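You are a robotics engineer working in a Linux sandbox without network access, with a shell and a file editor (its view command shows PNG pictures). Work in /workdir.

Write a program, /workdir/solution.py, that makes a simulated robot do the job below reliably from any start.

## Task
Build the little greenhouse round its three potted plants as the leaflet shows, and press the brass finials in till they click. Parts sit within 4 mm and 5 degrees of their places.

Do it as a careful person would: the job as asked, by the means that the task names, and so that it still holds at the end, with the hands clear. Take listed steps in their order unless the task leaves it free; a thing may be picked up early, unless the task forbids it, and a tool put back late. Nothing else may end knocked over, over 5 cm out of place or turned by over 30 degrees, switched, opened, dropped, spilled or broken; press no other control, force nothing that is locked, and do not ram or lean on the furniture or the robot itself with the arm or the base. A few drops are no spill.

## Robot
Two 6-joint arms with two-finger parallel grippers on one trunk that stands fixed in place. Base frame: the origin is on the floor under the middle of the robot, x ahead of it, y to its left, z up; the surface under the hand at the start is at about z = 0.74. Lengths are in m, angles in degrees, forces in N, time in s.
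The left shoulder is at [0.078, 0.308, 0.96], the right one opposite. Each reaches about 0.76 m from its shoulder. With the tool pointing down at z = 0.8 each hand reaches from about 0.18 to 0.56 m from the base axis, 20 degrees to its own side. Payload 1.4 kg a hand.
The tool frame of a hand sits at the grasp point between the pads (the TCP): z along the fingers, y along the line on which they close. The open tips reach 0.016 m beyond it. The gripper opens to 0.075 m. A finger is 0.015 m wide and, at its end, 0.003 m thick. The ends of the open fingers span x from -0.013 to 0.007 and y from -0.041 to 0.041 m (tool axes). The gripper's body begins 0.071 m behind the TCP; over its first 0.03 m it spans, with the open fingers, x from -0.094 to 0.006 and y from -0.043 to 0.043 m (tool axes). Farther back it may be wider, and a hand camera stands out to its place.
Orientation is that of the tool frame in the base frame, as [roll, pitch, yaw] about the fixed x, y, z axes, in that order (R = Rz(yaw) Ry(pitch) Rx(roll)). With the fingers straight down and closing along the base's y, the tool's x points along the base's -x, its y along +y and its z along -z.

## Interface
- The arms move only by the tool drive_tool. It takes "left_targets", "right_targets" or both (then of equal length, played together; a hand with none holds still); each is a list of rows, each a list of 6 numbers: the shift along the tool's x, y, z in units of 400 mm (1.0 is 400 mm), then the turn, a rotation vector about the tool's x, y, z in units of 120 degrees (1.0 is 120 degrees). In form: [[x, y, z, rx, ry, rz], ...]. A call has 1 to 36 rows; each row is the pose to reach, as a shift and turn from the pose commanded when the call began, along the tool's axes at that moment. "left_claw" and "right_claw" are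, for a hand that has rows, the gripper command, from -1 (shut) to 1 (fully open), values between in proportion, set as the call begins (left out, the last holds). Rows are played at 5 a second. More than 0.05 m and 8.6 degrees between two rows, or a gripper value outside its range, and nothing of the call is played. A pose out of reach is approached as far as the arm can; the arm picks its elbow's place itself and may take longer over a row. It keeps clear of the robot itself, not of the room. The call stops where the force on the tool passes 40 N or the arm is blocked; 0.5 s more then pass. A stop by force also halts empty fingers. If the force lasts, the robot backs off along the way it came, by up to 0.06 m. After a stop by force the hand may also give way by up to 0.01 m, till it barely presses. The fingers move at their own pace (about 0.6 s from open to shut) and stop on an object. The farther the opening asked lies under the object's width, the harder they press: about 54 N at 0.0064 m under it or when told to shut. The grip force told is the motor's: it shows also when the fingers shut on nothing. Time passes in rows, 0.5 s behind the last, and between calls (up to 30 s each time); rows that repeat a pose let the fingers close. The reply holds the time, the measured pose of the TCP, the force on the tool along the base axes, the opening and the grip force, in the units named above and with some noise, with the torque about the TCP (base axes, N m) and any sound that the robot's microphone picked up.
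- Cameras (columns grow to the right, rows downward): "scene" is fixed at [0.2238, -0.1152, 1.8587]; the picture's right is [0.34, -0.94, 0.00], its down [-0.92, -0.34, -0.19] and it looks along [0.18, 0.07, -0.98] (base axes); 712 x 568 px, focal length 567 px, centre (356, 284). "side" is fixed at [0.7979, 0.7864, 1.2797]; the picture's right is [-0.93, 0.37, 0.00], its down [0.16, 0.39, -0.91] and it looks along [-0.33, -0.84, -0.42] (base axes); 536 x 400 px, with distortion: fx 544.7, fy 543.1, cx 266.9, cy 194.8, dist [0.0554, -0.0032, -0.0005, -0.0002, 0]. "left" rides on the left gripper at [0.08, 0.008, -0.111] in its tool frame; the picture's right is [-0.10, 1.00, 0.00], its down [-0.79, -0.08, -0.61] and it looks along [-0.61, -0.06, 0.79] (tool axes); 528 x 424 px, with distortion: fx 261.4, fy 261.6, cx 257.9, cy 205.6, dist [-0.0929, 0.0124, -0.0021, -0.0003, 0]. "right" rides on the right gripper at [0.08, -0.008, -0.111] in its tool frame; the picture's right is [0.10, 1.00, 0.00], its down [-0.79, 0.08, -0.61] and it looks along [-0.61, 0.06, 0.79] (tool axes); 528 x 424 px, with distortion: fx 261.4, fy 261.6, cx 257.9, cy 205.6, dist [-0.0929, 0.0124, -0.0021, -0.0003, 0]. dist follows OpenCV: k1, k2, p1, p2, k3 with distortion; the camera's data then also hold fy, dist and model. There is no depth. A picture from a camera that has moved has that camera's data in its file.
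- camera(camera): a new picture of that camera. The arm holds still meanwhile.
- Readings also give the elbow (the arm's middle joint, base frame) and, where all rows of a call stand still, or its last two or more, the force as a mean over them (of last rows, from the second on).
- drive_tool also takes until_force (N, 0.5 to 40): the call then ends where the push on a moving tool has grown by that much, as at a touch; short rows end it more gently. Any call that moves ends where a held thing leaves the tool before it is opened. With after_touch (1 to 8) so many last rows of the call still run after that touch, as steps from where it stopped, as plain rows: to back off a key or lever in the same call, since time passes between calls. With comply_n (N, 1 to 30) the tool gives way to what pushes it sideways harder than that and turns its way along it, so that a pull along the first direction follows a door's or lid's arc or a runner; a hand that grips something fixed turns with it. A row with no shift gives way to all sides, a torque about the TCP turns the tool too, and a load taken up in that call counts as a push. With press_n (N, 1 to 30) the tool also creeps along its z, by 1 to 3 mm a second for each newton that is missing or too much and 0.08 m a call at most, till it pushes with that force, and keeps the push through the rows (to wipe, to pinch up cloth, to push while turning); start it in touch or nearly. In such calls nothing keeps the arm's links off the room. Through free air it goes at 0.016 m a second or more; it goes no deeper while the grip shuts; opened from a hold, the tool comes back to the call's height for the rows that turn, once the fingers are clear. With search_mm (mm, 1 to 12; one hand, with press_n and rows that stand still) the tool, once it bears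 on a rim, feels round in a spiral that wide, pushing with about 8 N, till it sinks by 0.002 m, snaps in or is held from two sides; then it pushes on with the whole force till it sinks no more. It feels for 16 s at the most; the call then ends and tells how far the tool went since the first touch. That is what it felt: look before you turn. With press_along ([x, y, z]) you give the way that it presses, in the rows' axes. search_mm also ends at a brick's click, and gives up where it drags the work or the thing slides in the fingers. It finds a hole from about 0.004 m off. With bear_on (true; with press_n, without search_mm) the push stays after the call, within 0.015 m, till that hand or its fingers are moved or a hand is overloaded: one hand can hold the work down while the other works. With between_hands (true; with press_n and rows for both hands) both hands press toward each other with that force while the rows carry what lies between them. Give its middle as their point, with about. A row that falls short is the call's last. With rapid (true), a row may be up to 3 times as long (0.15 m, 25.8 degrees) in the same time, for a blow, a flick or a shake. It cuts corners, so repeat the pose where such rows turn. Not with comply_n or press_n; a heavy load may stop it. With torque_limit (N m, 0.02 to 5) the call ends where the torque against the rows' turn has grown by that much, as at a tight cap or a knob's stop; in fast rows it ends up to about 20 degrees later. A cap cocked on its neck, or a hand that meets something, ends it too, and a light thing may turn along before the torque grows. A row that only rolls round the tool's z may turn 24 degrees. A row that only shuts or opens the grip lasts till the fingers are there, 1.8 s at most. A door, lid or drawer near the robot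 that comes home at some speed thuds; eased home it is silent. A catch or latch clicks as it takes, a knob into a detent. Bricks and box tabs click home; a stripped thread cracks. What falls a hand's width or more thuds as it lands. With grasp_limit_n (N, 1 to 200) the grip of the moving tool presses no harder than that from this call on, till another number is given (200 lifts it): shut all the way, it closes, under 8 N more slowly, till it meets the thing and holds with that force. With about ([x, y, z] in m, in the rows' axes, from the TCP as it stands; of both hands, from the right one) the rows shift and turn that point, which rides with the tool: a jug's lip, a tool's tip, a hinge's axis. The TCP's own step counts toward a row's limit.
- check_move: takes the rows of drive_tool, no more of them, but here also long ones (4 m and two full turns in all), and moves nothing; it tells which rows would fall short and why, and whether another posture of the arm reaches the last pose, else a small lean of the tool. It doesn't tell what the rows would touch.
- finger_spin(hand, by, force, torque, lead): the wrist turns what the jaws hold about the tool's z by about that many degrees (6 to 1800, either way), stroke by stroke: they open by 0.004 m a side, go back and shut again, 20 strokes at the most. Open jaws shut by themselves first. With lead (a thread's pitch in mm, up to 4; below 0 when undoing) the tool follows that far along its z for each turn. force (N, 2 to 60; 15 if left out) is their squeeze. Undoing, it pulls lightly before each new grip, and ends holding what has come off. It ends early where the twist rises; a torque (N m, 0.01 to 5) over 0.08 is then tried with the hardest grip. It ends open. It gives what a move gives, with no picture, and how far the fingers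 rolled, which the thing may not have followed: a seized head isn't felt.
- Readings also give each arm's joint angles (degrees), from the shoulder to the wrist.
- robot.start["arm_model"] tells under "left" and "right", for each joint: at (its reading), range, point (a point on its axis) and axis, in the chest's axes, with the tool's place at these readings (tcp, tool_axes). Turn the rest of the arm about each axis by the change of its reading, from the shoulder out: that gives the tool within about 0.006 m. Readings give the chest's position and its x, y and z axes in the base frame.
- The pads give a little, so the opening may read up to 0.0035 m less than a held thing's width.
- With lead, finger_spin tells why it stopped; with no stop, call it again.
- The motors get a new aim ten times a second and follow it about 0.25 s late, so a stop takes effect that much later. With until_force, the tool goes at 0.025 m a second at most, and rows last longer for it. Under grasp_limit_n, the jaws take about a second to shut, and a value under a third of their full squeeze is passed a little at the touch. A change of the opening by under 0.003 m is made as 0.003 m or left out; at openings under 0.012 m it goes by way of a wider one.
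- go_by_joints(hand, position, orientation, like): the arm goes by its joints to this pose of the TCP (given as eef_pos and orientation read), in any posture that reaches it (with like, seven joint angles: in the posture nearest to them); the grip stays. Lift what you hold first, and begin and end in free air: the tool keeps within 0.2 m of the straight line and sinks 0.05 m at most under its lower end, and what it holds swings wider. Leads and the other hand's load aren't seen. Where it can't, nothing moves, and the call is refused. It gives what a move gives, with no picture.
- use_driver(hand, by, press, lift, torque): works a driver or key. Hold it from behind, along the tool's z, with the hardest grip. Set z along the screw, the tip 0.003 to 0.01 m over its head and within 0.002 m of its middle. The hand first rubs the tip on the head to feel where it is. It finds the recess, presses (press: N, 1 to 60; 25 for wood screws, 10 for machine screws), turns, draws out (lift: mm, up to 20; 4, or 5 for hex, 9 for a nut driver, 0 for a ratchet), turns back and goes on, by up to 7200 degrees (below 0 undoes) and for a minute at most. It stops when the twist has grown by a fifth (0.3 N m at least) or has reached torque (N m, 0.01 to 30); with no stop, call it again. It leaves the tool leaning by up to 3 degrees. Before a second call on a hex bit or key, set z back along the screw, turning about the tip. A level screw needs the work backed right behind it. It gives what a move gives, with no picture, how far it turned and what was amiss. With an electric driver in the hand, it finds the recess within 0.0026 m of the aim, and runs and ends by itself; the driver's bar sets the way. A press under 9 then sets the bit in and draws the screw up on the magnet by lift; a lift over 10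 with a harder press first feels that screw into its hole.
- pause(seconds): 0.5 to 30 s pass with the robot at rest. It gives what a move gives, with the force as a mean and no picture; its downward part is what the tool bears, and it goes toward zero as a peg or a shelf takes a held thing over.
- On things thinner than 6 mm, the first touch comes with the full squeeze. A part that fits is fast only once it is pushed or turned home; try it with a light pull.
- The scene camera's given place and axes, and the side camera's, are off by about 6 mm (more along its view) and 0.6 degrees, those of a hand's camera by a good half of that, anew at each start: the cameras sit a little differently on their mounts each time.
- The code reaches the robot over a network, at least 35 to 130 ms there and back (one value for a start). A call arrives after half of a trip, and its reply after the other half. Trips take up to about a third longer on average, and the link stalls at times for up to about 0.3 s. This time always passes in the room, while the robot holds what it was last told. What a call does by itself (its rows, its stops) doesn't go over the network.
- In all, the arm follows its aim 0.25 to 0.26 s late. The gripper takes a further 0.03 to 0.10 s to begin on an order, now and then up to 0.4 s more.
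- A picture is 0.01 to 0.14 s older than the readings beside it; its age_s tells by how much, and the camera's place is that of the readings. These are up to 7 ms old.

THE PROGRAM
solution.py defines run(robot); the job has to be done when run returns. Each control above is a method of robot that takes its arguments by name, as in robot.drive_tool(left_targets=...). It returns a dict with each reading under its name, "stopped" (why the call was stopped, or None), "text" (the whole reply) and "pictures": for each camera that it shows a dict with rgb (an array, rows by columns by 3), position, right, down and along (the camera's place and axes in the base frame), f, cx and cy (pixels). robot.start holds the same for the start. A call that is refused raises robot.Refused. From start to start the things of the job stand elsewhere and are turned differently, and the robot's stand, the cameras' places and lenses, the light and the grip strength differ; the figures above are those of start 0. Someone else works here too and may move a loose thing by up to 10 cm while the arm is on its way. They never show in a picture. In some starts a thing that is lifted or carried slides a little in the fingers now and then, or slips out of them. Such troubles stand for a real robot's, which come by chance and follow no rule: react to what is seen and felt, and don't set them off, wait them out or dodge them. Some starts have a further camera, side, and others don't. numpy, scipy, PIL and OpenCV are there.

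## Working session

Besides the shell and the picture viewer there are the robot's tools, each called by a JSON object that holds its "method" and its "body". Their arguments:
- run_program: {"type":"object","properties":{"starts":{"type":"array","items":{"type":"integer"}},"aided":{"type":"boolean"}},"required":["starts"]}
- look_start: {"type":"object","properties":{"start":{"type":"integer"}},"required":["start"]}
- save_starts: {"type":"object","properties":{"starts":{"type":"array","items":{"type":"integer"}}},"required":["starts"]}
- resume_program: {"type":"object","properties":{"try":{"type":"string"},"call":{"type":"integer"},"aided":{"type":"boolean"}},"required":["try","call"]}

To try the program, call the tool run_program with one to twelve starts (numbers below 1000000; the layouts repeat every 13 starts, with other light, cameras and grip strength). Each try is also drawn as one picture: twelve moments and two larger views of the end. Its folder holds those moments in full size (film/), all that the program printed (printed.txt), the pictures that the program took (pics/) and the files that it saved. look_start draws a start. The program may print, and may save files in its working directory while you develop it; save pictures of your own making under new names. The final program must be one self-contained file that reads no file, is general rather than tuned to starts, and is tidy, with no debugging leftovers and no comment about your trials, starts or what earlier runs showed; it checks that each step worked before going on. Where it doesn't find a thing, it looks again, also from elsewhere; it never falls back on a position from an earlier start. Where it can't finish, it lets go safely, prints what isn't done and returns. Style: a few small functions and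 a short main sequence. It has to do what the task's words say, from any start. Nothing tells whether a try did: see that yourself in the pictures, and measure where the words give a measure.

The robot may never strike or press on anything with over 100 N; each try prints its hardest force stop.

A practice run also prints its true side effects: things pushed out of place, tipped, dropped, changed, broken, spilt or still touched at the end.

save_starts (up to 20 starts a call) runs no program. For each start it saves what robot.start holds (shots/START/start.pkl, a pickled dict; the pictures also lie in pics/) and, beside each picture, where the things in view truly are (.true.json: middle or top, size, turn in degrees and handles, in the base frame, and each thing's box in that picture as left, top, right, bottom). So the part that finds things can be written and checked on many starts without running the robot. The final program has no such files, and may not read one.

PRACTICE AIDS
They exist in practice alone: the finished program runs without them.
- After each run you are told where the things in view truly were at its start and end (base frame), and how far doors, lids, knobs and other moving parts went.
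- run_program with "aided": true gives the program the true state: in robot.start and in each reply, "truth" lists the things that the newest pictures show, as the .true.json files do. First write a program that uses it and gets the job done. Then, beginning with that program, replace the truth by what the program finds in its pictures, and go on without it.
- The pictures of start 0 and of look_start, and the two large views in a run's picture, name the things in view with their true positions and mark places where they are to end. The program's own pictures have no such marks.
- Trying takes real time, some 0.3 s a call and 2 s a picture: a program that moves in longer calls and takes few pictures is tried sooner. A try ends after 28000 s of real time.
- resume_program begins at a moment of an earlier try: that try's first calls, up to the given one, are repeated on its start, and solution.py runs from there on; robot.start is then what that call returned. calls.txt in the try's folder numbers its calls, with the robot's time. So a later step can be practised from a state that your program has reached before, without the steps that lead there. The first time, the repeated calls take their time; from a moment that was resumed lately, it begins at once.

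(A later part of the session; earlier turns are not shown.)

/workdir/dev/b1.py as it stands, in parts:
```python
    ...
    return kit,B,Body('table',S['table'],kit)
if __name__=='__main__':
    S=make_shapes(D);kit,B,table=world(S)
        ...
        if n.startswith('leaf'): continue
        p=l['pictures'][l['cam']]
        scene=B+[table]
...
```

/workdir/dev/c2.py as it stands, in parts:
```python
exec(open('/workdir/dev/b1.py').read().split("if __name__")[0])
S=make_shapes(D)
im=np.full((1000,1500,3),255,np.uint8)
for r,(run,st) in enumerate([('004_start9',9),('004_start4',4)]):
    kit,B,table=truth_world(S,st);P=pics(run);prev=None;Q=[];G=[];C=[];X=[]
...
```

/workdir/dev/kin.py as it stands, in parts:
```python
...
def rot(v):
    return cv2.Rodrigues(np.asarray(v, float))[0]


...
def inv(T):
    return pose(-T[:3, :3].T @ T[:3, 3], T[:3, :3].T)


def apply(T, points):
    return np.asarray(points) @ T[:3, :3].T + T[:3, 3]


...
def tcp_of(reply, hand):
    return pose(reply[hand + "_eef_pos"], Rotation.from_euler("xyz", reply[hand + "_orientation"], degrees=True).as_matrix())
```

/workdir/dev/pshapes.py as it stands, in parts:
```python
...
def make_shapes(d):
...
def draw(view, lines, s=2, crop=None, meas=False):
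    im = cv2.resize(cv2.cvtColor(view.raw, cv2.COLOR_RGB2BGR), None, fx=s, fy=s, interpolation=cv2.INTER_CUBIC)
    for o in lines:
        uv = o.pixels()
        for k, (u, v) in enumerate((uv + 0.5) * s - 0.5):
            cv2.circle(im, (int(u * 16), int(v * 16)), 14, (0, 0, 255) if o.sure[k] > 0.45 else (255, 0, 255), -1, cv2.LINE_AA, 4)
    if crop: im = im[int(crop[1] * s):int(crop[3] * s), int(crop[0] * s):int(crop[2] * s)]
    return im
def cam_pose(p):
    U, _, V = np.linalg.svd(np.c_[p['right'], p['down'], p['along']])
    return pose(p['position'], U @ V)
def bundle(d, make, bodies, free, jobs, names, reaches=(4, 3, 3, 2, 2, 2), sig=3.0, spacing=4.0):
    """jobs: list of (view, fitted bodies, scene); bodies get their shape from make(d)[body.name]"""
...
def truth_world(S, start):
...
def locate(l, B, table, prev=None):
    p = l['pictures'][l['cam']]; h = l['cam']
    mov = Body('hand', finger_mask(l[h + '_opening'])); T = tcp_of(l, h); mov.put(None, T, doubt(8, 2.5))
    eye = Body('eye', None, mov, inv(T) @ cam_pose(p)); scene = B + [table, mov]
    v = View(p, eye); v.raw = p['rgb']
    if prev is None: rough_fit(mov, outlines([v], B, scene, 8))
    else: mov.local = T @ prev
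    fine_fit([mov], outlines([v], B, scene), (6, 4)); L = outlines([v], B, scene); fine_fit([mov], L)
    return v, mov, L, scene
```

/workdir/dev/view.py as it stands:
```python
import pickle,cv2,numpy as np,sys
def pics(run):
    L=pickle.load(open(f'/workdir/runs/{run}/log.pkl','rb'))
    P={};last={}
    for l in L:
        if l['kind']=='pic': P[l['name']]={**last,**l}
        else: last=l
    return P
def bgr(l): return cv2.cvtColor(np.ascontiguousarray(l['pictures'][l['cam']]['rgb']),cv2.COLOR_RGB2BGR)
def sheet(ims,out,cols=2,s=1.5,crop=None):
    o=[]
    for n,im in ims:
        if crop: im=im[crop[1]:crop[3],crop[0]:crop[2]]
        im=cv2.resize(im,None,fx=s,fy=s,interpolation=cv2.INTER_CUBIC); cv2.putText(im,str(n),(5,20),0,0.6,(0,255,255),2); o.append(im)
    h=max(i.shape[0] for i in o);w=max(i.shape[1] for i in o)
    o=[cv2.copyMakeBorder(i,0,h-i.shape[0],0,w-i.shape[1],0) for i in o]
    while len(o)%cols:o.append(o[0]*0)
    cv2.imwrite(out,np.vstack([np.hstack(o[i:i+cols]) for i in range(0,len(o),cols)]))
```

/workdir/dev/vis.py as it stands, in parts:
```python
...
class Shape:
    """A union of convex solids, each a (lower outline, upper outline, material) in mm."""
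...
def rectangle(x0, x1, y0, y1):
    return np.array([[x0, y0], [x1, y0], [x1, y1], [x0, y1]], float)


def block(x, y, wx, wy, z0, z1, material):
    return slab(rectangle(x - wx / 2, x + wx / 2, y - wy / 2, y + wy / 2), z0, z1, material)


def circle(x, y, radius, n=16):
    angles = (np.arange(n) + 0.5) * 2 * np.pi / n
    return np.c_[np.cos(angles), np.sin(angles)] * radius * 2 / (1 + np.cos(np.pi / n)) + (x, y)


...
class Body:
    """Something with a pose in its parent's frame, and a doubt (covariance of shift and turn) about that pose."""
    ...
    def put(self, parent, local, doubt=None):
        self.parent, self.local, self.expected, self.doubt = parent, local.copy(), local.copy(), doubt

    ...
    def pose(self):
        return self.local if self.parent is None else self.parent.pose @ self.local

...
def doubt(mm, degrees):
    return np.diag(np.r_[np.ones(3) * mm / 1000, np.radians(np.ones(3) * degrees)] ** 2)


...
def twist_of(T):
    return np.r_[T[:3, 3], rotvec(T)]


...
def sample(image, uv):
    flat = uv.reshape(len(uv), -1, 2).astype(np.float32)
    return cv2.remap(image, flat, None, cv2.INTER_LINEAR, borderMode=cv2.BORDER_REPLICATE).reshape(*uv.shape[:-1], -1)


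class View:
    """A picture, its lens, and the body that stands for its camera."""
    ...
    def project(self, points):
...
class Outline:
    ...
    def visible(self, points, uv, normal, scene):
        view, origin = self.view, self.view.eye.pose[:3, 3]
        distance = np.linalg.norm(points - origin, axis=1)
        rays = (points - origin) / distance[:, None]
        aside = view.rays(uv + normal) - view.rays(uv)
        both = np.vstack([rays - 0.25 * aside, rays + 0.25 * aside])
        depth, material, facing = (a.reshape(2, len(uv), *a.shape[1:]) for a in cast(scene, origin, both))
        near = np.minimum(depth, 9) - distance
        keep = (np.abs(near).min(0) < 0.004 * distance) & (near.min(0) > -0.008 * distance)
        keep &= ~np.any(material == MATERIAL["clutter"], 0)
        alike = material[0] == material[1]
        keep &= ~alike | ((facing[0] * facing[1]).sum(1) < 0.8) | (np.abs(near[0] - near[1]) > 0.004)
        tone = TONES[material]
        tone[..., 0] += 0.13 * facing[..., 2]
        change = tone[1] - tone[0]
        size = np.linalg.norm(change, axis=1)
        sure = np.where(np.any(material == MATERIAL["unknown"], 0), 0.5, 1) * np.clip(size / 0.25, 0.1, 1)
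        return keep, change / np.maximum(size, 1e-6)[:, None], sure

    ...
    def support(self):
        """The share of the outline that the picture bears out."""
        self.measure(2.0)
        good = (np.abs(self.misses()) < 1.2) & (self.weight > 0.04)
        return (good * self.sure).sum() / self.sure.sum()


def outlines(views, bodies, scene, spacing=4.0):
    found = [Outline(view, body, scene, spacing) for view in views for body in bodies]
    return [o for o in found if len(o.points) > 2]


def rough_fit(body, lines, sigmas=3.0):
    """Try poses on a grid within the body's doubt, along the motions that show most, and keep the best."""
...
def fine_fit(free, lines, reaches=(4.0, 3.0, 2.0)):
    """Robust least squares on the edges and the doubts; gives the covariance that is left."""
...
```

View /workdir/v/a.png

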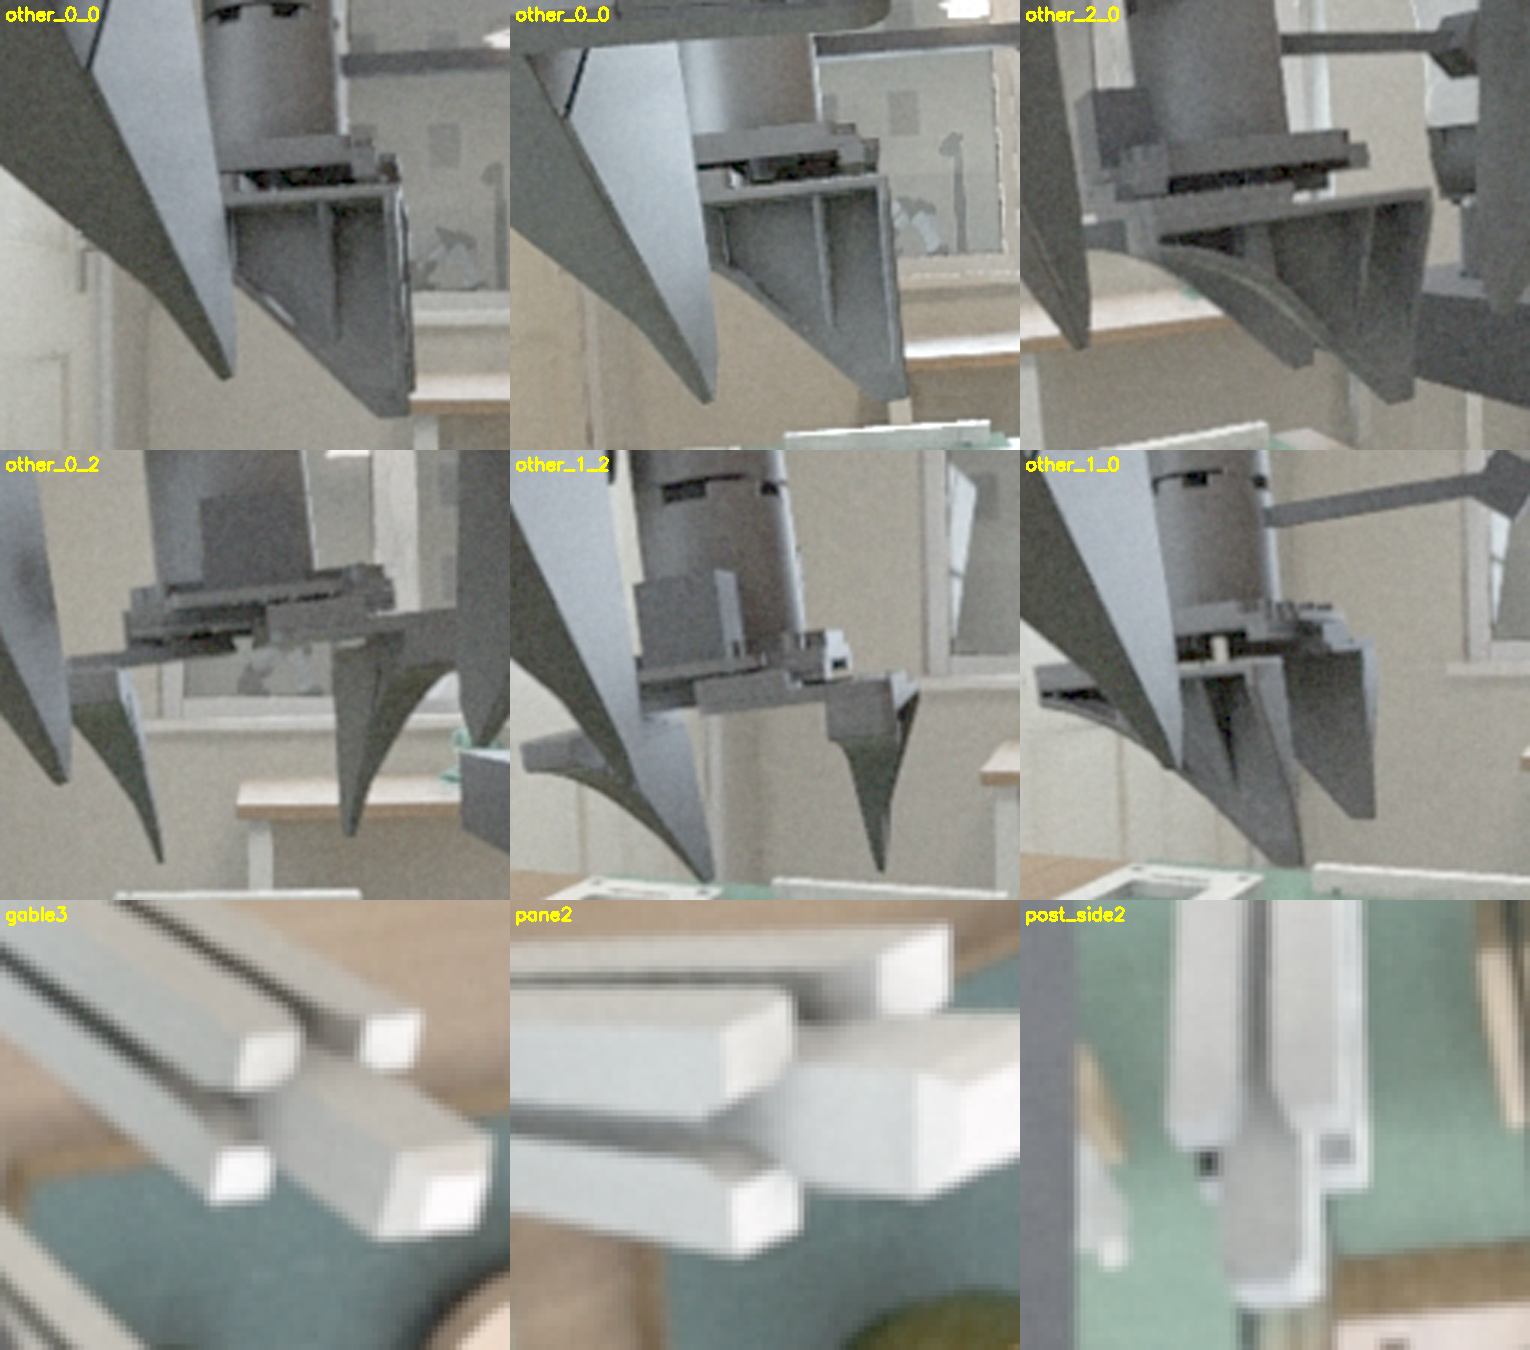

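```bash
cd /workdir; cat > dev/f1.py <<'E'
exec(open('/workdir/dev/b1.py').read().split("if __name__")[0])
ZS=[16,6,-6,-18,-30,-42,-52,-62]
F={}
for k,(xl,xh,yi,yo) in enumerate([(-6,5,0,2.5),(-15,5.5,0,4.5),(-27,6,0,7.5),(-39,6,0.3,13),(-52,6,.8,20),(-70,6,1.3,27),(-88,6,1.8,31),(-88,6,2,31)]):
    F.update({f'xl{k}':xl,f'xh{k}':xh,f'yi{k}':yi,f'yo{k}':yo})
def make(d):
    S={}
    for s,n in((1,'fp'),(-1,'fm')):
        sec=[np.insert(rectangle(d[f'xl{k}'],d[f'xh{k}'],s*d[f'yi{k}'],s*d[f'yo{k}']),2,z,1) for k,z in enumerate(ZS)]
        S[n]=Shape([(a,b,'finger') for a,b in zip(sec,sec[1:])])
    return S
BODY=Shape([block(-44,0,104,100,-105,-58,'clutter'),block(-44,0,70,70,-200,-100,'clutter')])
S=make(F);bodies=[];jobs=[];free=[];mounts={}
def fingers(hand,opening):
    f=[Body(n,S[n],hand,pose((0,s*opening/2,0))) for s,n in((1,'fp'),(-1,'fm'))];bodies.extend(f);return f
NOM={h:pose((0.08,s*0.008,-0.111),rot(np.radians(v))) for h,s,v in(('left',1,(-28.4,-31.35,91.8)),('right',-1,(-30.5,-27.7,81.15)))}
def own(key,p,h,opening,name):
    if key not in mounts:
        hand=Body('hand',BODY);eye=Body('eye');eye.put(hand,NOM[h],doubt(2,0.4));mounts[key]=eye;free.append(eye);first=True
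    else: first=False
    eye=mounts[key];f=fingers(eye.parent,opening);v=View(p,eye);v.raw=p['rgb'];v.n=name
    if first: rough_fit(eye,outlines([v],f,f+[eye.parent]))
    jobs.append((v,f,f+[eye.parent]))
for run in('004_start9','004_start4'):
    P=pics(run)
    for n,l in P.items():
        if n.startswith('own'): own((run,l['cam']),l['pictures'][l['cam']],l['cam'],l[l['cam']+'_opening'],n)
    for n,l in P.items():
        if n.startswith('other'):
            p=l['pictures']['left'];own((run,'left'),p,'left',0.075,n)
            v,_,sc=jobs[-1];hand=Body('hand',BODY);hand.put(None,inv(tcp_of(l,'left'))@tcp_of(l,'right'),doubt(12,3));f=fingers(hand,l['right_opening'])
            sc=sc+f+[hand];rough_fit(hand,outlines([v],f,sc));fine_fit([hand],outlines([v],f,sc),(5,4,3));L=outlines([v],f,sc)
            if L and sum(len(o.points) for o in L)>60 and np.mean([o.support() for o in L])>0.4: jobs.append((v,f,sc));free.append(hand)
for s in range(13):
    d=pickle.load(open(f'/workdir/shots/{s}/start.pkl','rb'))
    for h in('left','right'): own((s,h),d['pictures'][h],h,0.075,f'{s}{h}')
print(len(jobs))
d=bundle(F,make,bodies,free,jobs,[k for k in F if k not in('yi0',)],reaches=(7,6,5,4,4,3,3,2,2),sig=4)
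for h in('left','right'):
    X=np.array([twist_of(inv(NOM[h])@e.local) for k,e in mounts.items() if k[1]==h])*np.r_[[1000]*3,[57.3]*3];print(h,X.mean(0),X.std(0))
J=[j for j in jobs if j[0].n in('own_left_1','own_left_-0.33','own_right_-0.8')][:3]+[j for j in jobs if j[0].n.startswith('other') and len(j[2])>3][:9]
g=lambda im:(255*(im/255.)**0.6).astype('u1')
sheet([(v.n,g(draw(v,outlines([v],f,sc),1.6,(90,120,440,330)))) for v,f,sc in J],'/workdir/v/a.png',3,1)
E
time python3 dev/f1.py
```

```text
84
reach 7 7702 median miss 0.507
reach 6 8458 median miss 0.373
reach 5 8558 median miss 0.354
reach 4 8511 median miss 0.323
reach 4 8639 median miss 0.316
reach 3 8524 median miss 0.269
reach 3 8506 median miss 0.263
reach 2 8039 median miss 0.24
reach 2 7995 median miss 0.234
xl0=-5.27(0.71); xh0=5.00(0.41); yo0=2.66(0.15); xl1=-14.49(0.66); xh1=5.54(0.44); yi1=-0.23(0.12); yo1=4.24(0.19); xl2=-25.83(0.64); xh2=4.98(0.42); yi2=0.48(0.12); yo2=6.45(0.19); xl3=-36.54(0.64); xh3=5.50(0.41); yi3=1.17(0.12); yo3=9.81(0.22); xl4=-48.53(0.96); xh4=5.18(0.41); yi4=1.97(0.14); yo4=15.32(0.24); xl5=-67.36(1.36); xh5=5.15(0.42); yi5=2.66(0.15); yo5=20.36(0.25); xl6=-86.14(1.58); xh6=5.25(0.45); yi6=3.35(0.17); yo6=24.06(0.32); xl7=-89.91(2.31); xh7=3.43(0.49); yi7=1.81(0.72); yo7=31.02(0.26)
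left [-0.38 -0.31  0.74  0.08  0.01  0.04] [1.97 2.1  2.19 0.19 0.25 0.2 ]
right [-0.4  -0.81  0.07  0.07  0.04  0.17] [1.6  2.52 3.06 0.19 0.13 0.14]
real	0m9.155s
user	0m8.947s
sys	0m0.466s
```

View /workdir/v/a.png

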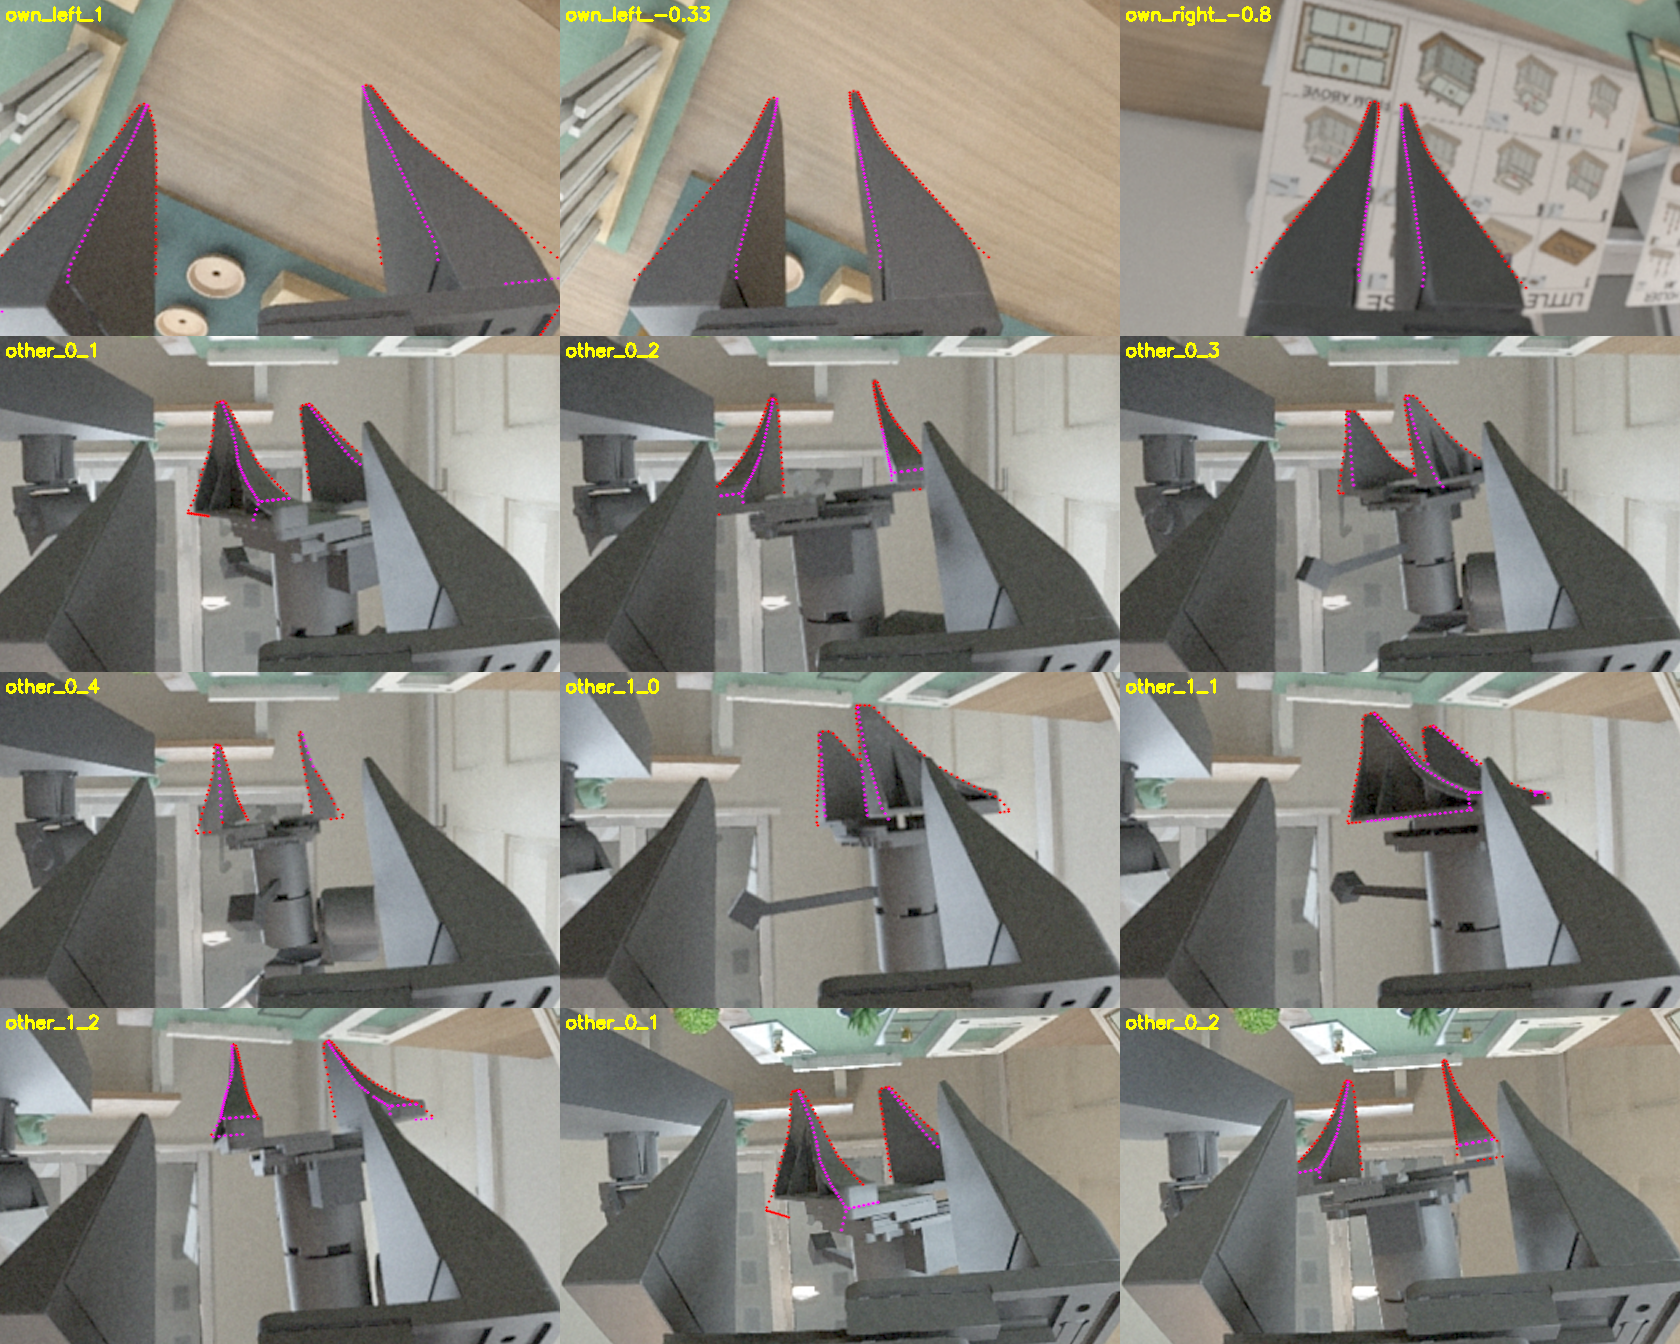

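```bash
cd /workdir; python3 - <<'E'
s=open('dev/vis.py').read()
s=s.replace("""        near = np.minimum(depth, 9) - distance
        keep = (np.abs(near).min(0) < 0.004 * distance) & (near.min(0) > -0.008 * distance)
""","""        near = np.minimum(depth, 9) - distance
        off_plane = np.abs(near * (facing * rays).sum(2))
        own = (off_plane < 0.0017 * distance) & (np.abs(near) < 0.06 * distance)
        keep = own.any(0) & (own | (near > 0)).all(0)
""").replace("(np.abs(near[0] - near[1]) > 0.004)","(off_plane.max(0) > 0.003)")
open('dev/vis.py','w').write(s)
E
cat > dev/o1.py <<'E'
exec(open('/workdir/dev/b1.py').read().split("if __name__")[0])
S=make_shapes(D);o=[]
def LEAF(x0,x1,y0,y1,h): return np.array([[x0,y0,-9],[x0,y1,-9],[x1,y1,h],[x1,y0,h]])/1000
for s in range(13):
    d=pickle.load(open(f'/workdir/shots/{s}/start.pkl','rb'));kit,B,table=truth_world(S,s);V=[]
    for c in('scene','side'):
        p=d['pictures'][c];eye=Body('eye');eye.put(None,cam_pose(p),doubt(8,.7));v=View(p,eye);v.raw=p['rgb']
        rough_fit(eye,outlines([v],B,B+[table],6));fine_fit([eye],outlines([v],B,B+[table]))
        im=cv2.cvtColor(p['rgb'],cv2.COLOR_RGB2BGR)
        for P in(apply(kit.pose,LEAF(175,345,-245,175,235)),np.array([[.14,-.42,.88],[.14,.42,.88],[-.1,.42,.88],[-.1,-.42,.88]])):
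            cv2.polylines(im,[v.project(P).round().astype('i4')],True,(0,0,255))
        if s in(0,3,6,7,8,12): o.append((s,im if c=='side' else cv2.resize(im,None,fx=.75,fy=.75,interpolation=cv2.INTER_AREA)))
sheet(o[0::2][:3]+o[1::2][:3]+o[0::2][3:]+o[1::2][3:],'/workdir/v/a.png',3,1)
E
python3 dev/o1.py
```

```text
(no output)
```

View /workdir/v/a.png

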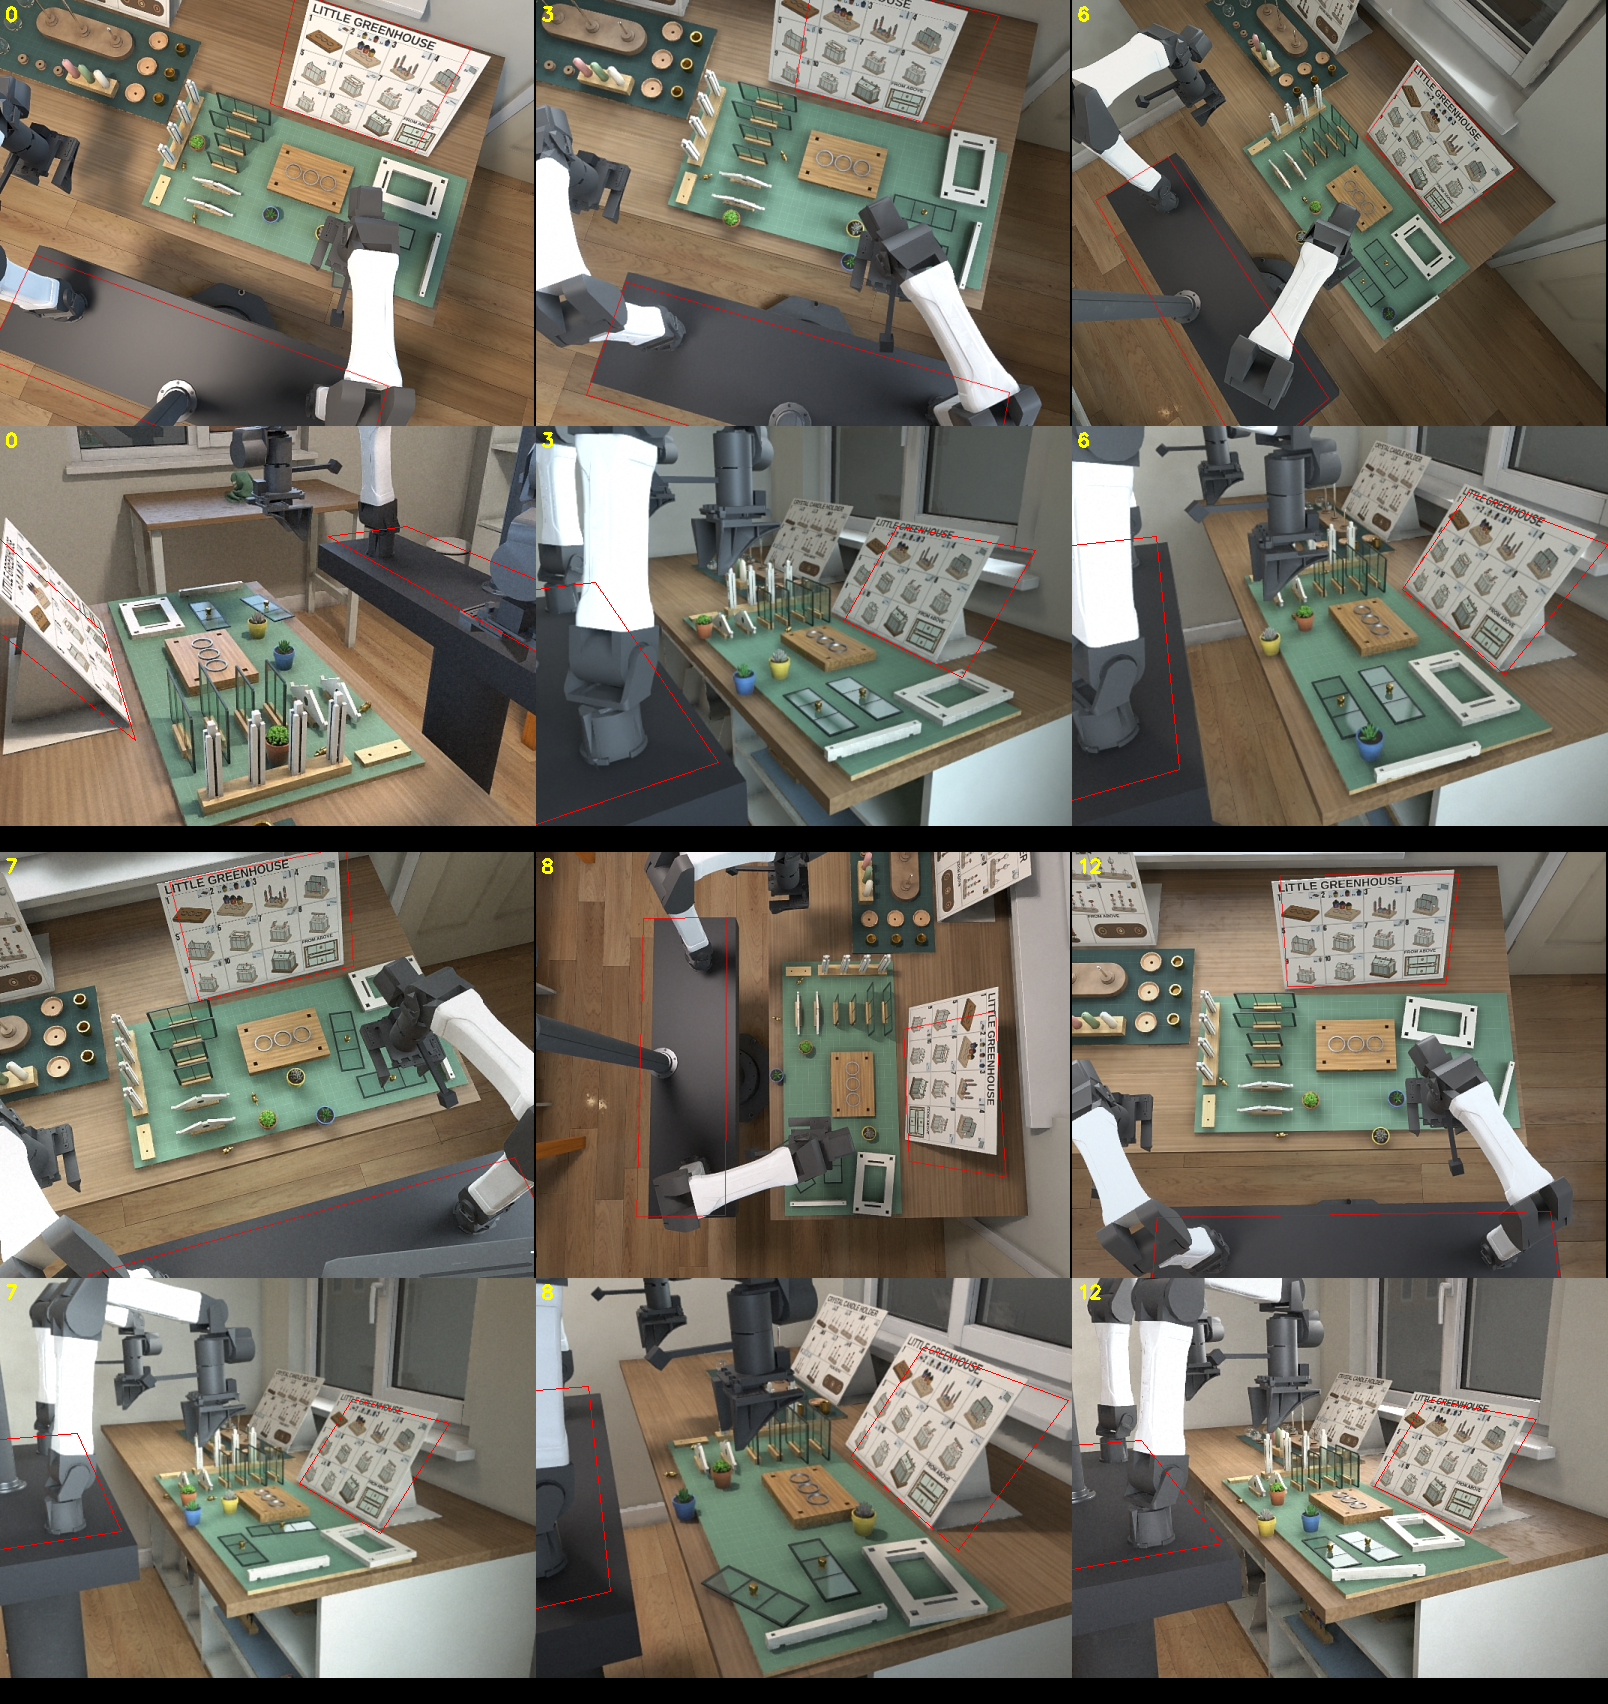

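```bash
cd /workdir; cat > dev/o2.py <<'E'
exec(open('/workdir/dev/b1.py').read().split("if __name__")[0])
S=make_shapes(D);o=[]
for s in range(13):
    d=pickle.load(open(f'/workdir/shots/{s}/start.pkl','rb'));kit,B,table=truth_world(S,s)
    p=d['pictures']['scene'];eye=Body('eye');eye.put(None,cam_pose(p),doubt(8,.7));v=View(p,eye)
    Y,T=np.meshgrid(np.linspace(250,-80,400),np.linspace(1.05,0.55,180))
    P=apply(kit.pose,np.stack([175+160*T,Y,-9+250*T],-1)/1000)
    o.append((s,cv2.cvtColor(sample(p['rgb'],v.project(P)),cv2.COLOR_RGB2BGR)))
sheet(o,'/workdir/v/a.png',4,1)
E
python3 dev/o2.py
```

```text
(no output)
```

View /workdir/v/a.png

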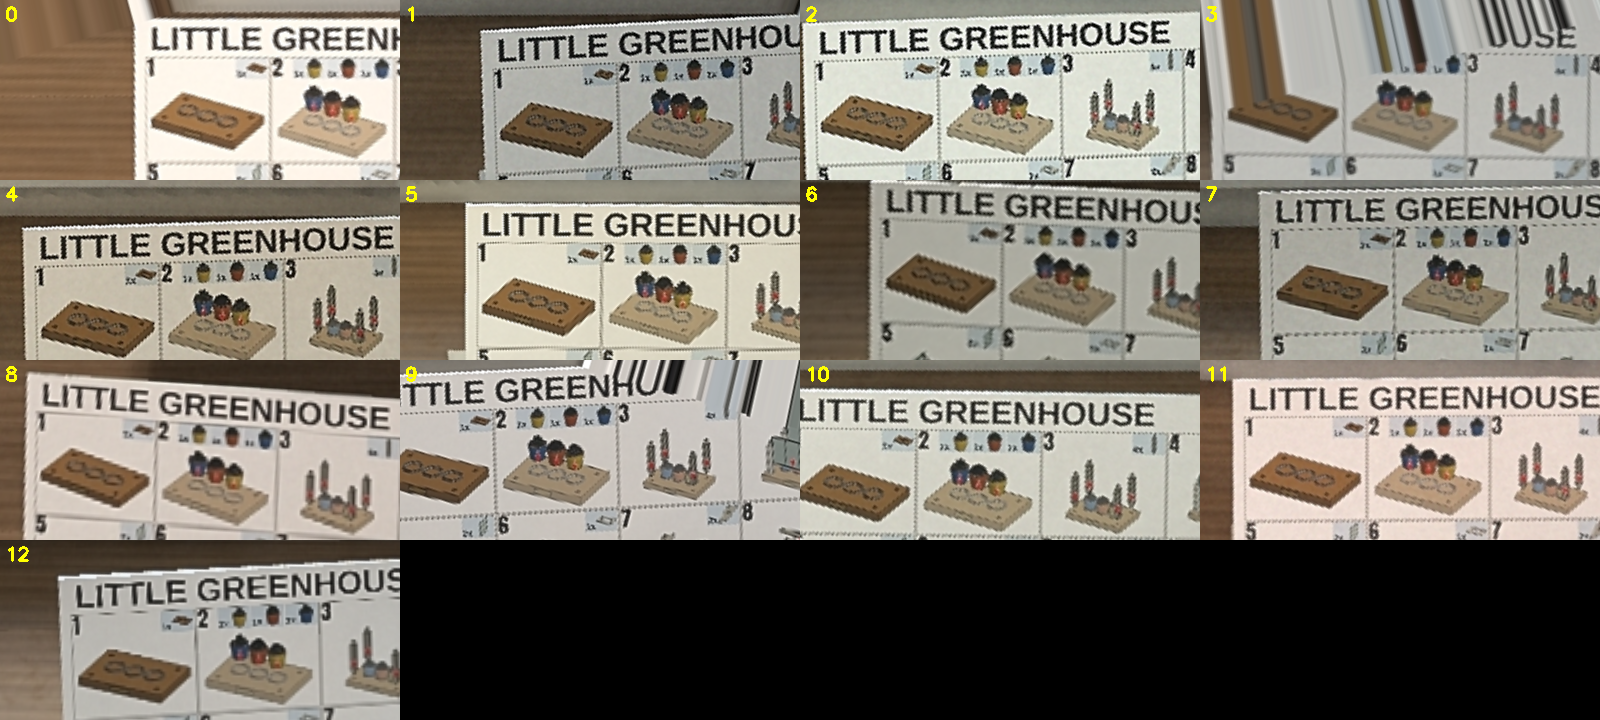

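```bash
cd /workdir; cat > dev/o3.py <<'E'
exec(open('/workdir/dev/b1.py').read().split("if __name__")[0])
d,cams=pickle.load(open('/workdir/dev/bundle1.pkl','rb'));P=pics('003_start1');o=[]
def ortho(n,c,ex,ey,w=50,h=30,s=10):
    p=P[n]['pictures'][P[n]['cam']];v=View(p,Body('e',None,None,cams[n]))
    U,V=np.meshgrid(np.arange(-w/2,w/2,1/s),np.arange(h/2,-h/2,-1/s))
    X=np.array(c)+(U[...,None]*ex+V[...,None]*ey)/1000
    im=cv2.cvtColor(cv2.remap(p['rgb'],v.project(X).astype('f4'),None,cv2.INTER_CUBIC),cv2.COLOR_RGB2BGR)
    for u in range(0,w*s,5*s):
        for k in range(0,h*s,5*s): cv2.circle(im,(u,k),1,(0,0,255),-1)
    o.append((n,im))
X,Y,Z=np.eye(3)
for n in('post_side','gable','gable4'): ortho(n,(0.262,0.2725,0.7545),X,Y)
for n in('gable4','pane3','pane2'): ortho(n,(0.443,0.309,0.7545),Y,X)
ortho('roof',(0.395,-0.24,0.759),Y,Z);ortho('pot',(0.395,-0.24,0.759),X,Z);ortho('eaves_side',(0.395,-0.24,0.759),Y,Z)
ortho('post_side2',(0.44,0.359,0.869),X,Z);ortho('gable2',(0.292,0.21,0.789),Y,Z);ortho('post_side',(0.292,0.26,0.769),Y,Z)
ortho('ridge3',(0.41,-0.369,0.759),X,Z);ortho('ridge3',(0.28,-0.369,0.759),X,Z);ortho('base_near',(0.46,-0.063,0.772),Y,X)
sheet(o,'/workdir/v/a.png',3,1)
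E
python3 dev/o3.py
```

```text
Traceback (most recent call last):
  File "/workdir/dev/o3.py", line 15, in <module>
    ortho('post_side2',(0.44,0.359,0.869),X,Z);ortho('gable2',(0.292,0.21,0.789),Y,Z);ortho('post_side',(0.292,0.26,0.769),Y,Z)
                                               ~~~~~^^^^^^^^^^^^^^^^^^^^^^^^^^^^^^^^^
  File "/workdir/dev/o3.py", line 4, in ortho
    p=P[n]['pictures'][P[n]['cam']];v=View(p,Body('e',None,None,cams[n]))
                                                                ~~~~^^^
KeyError: 'gable2'
```

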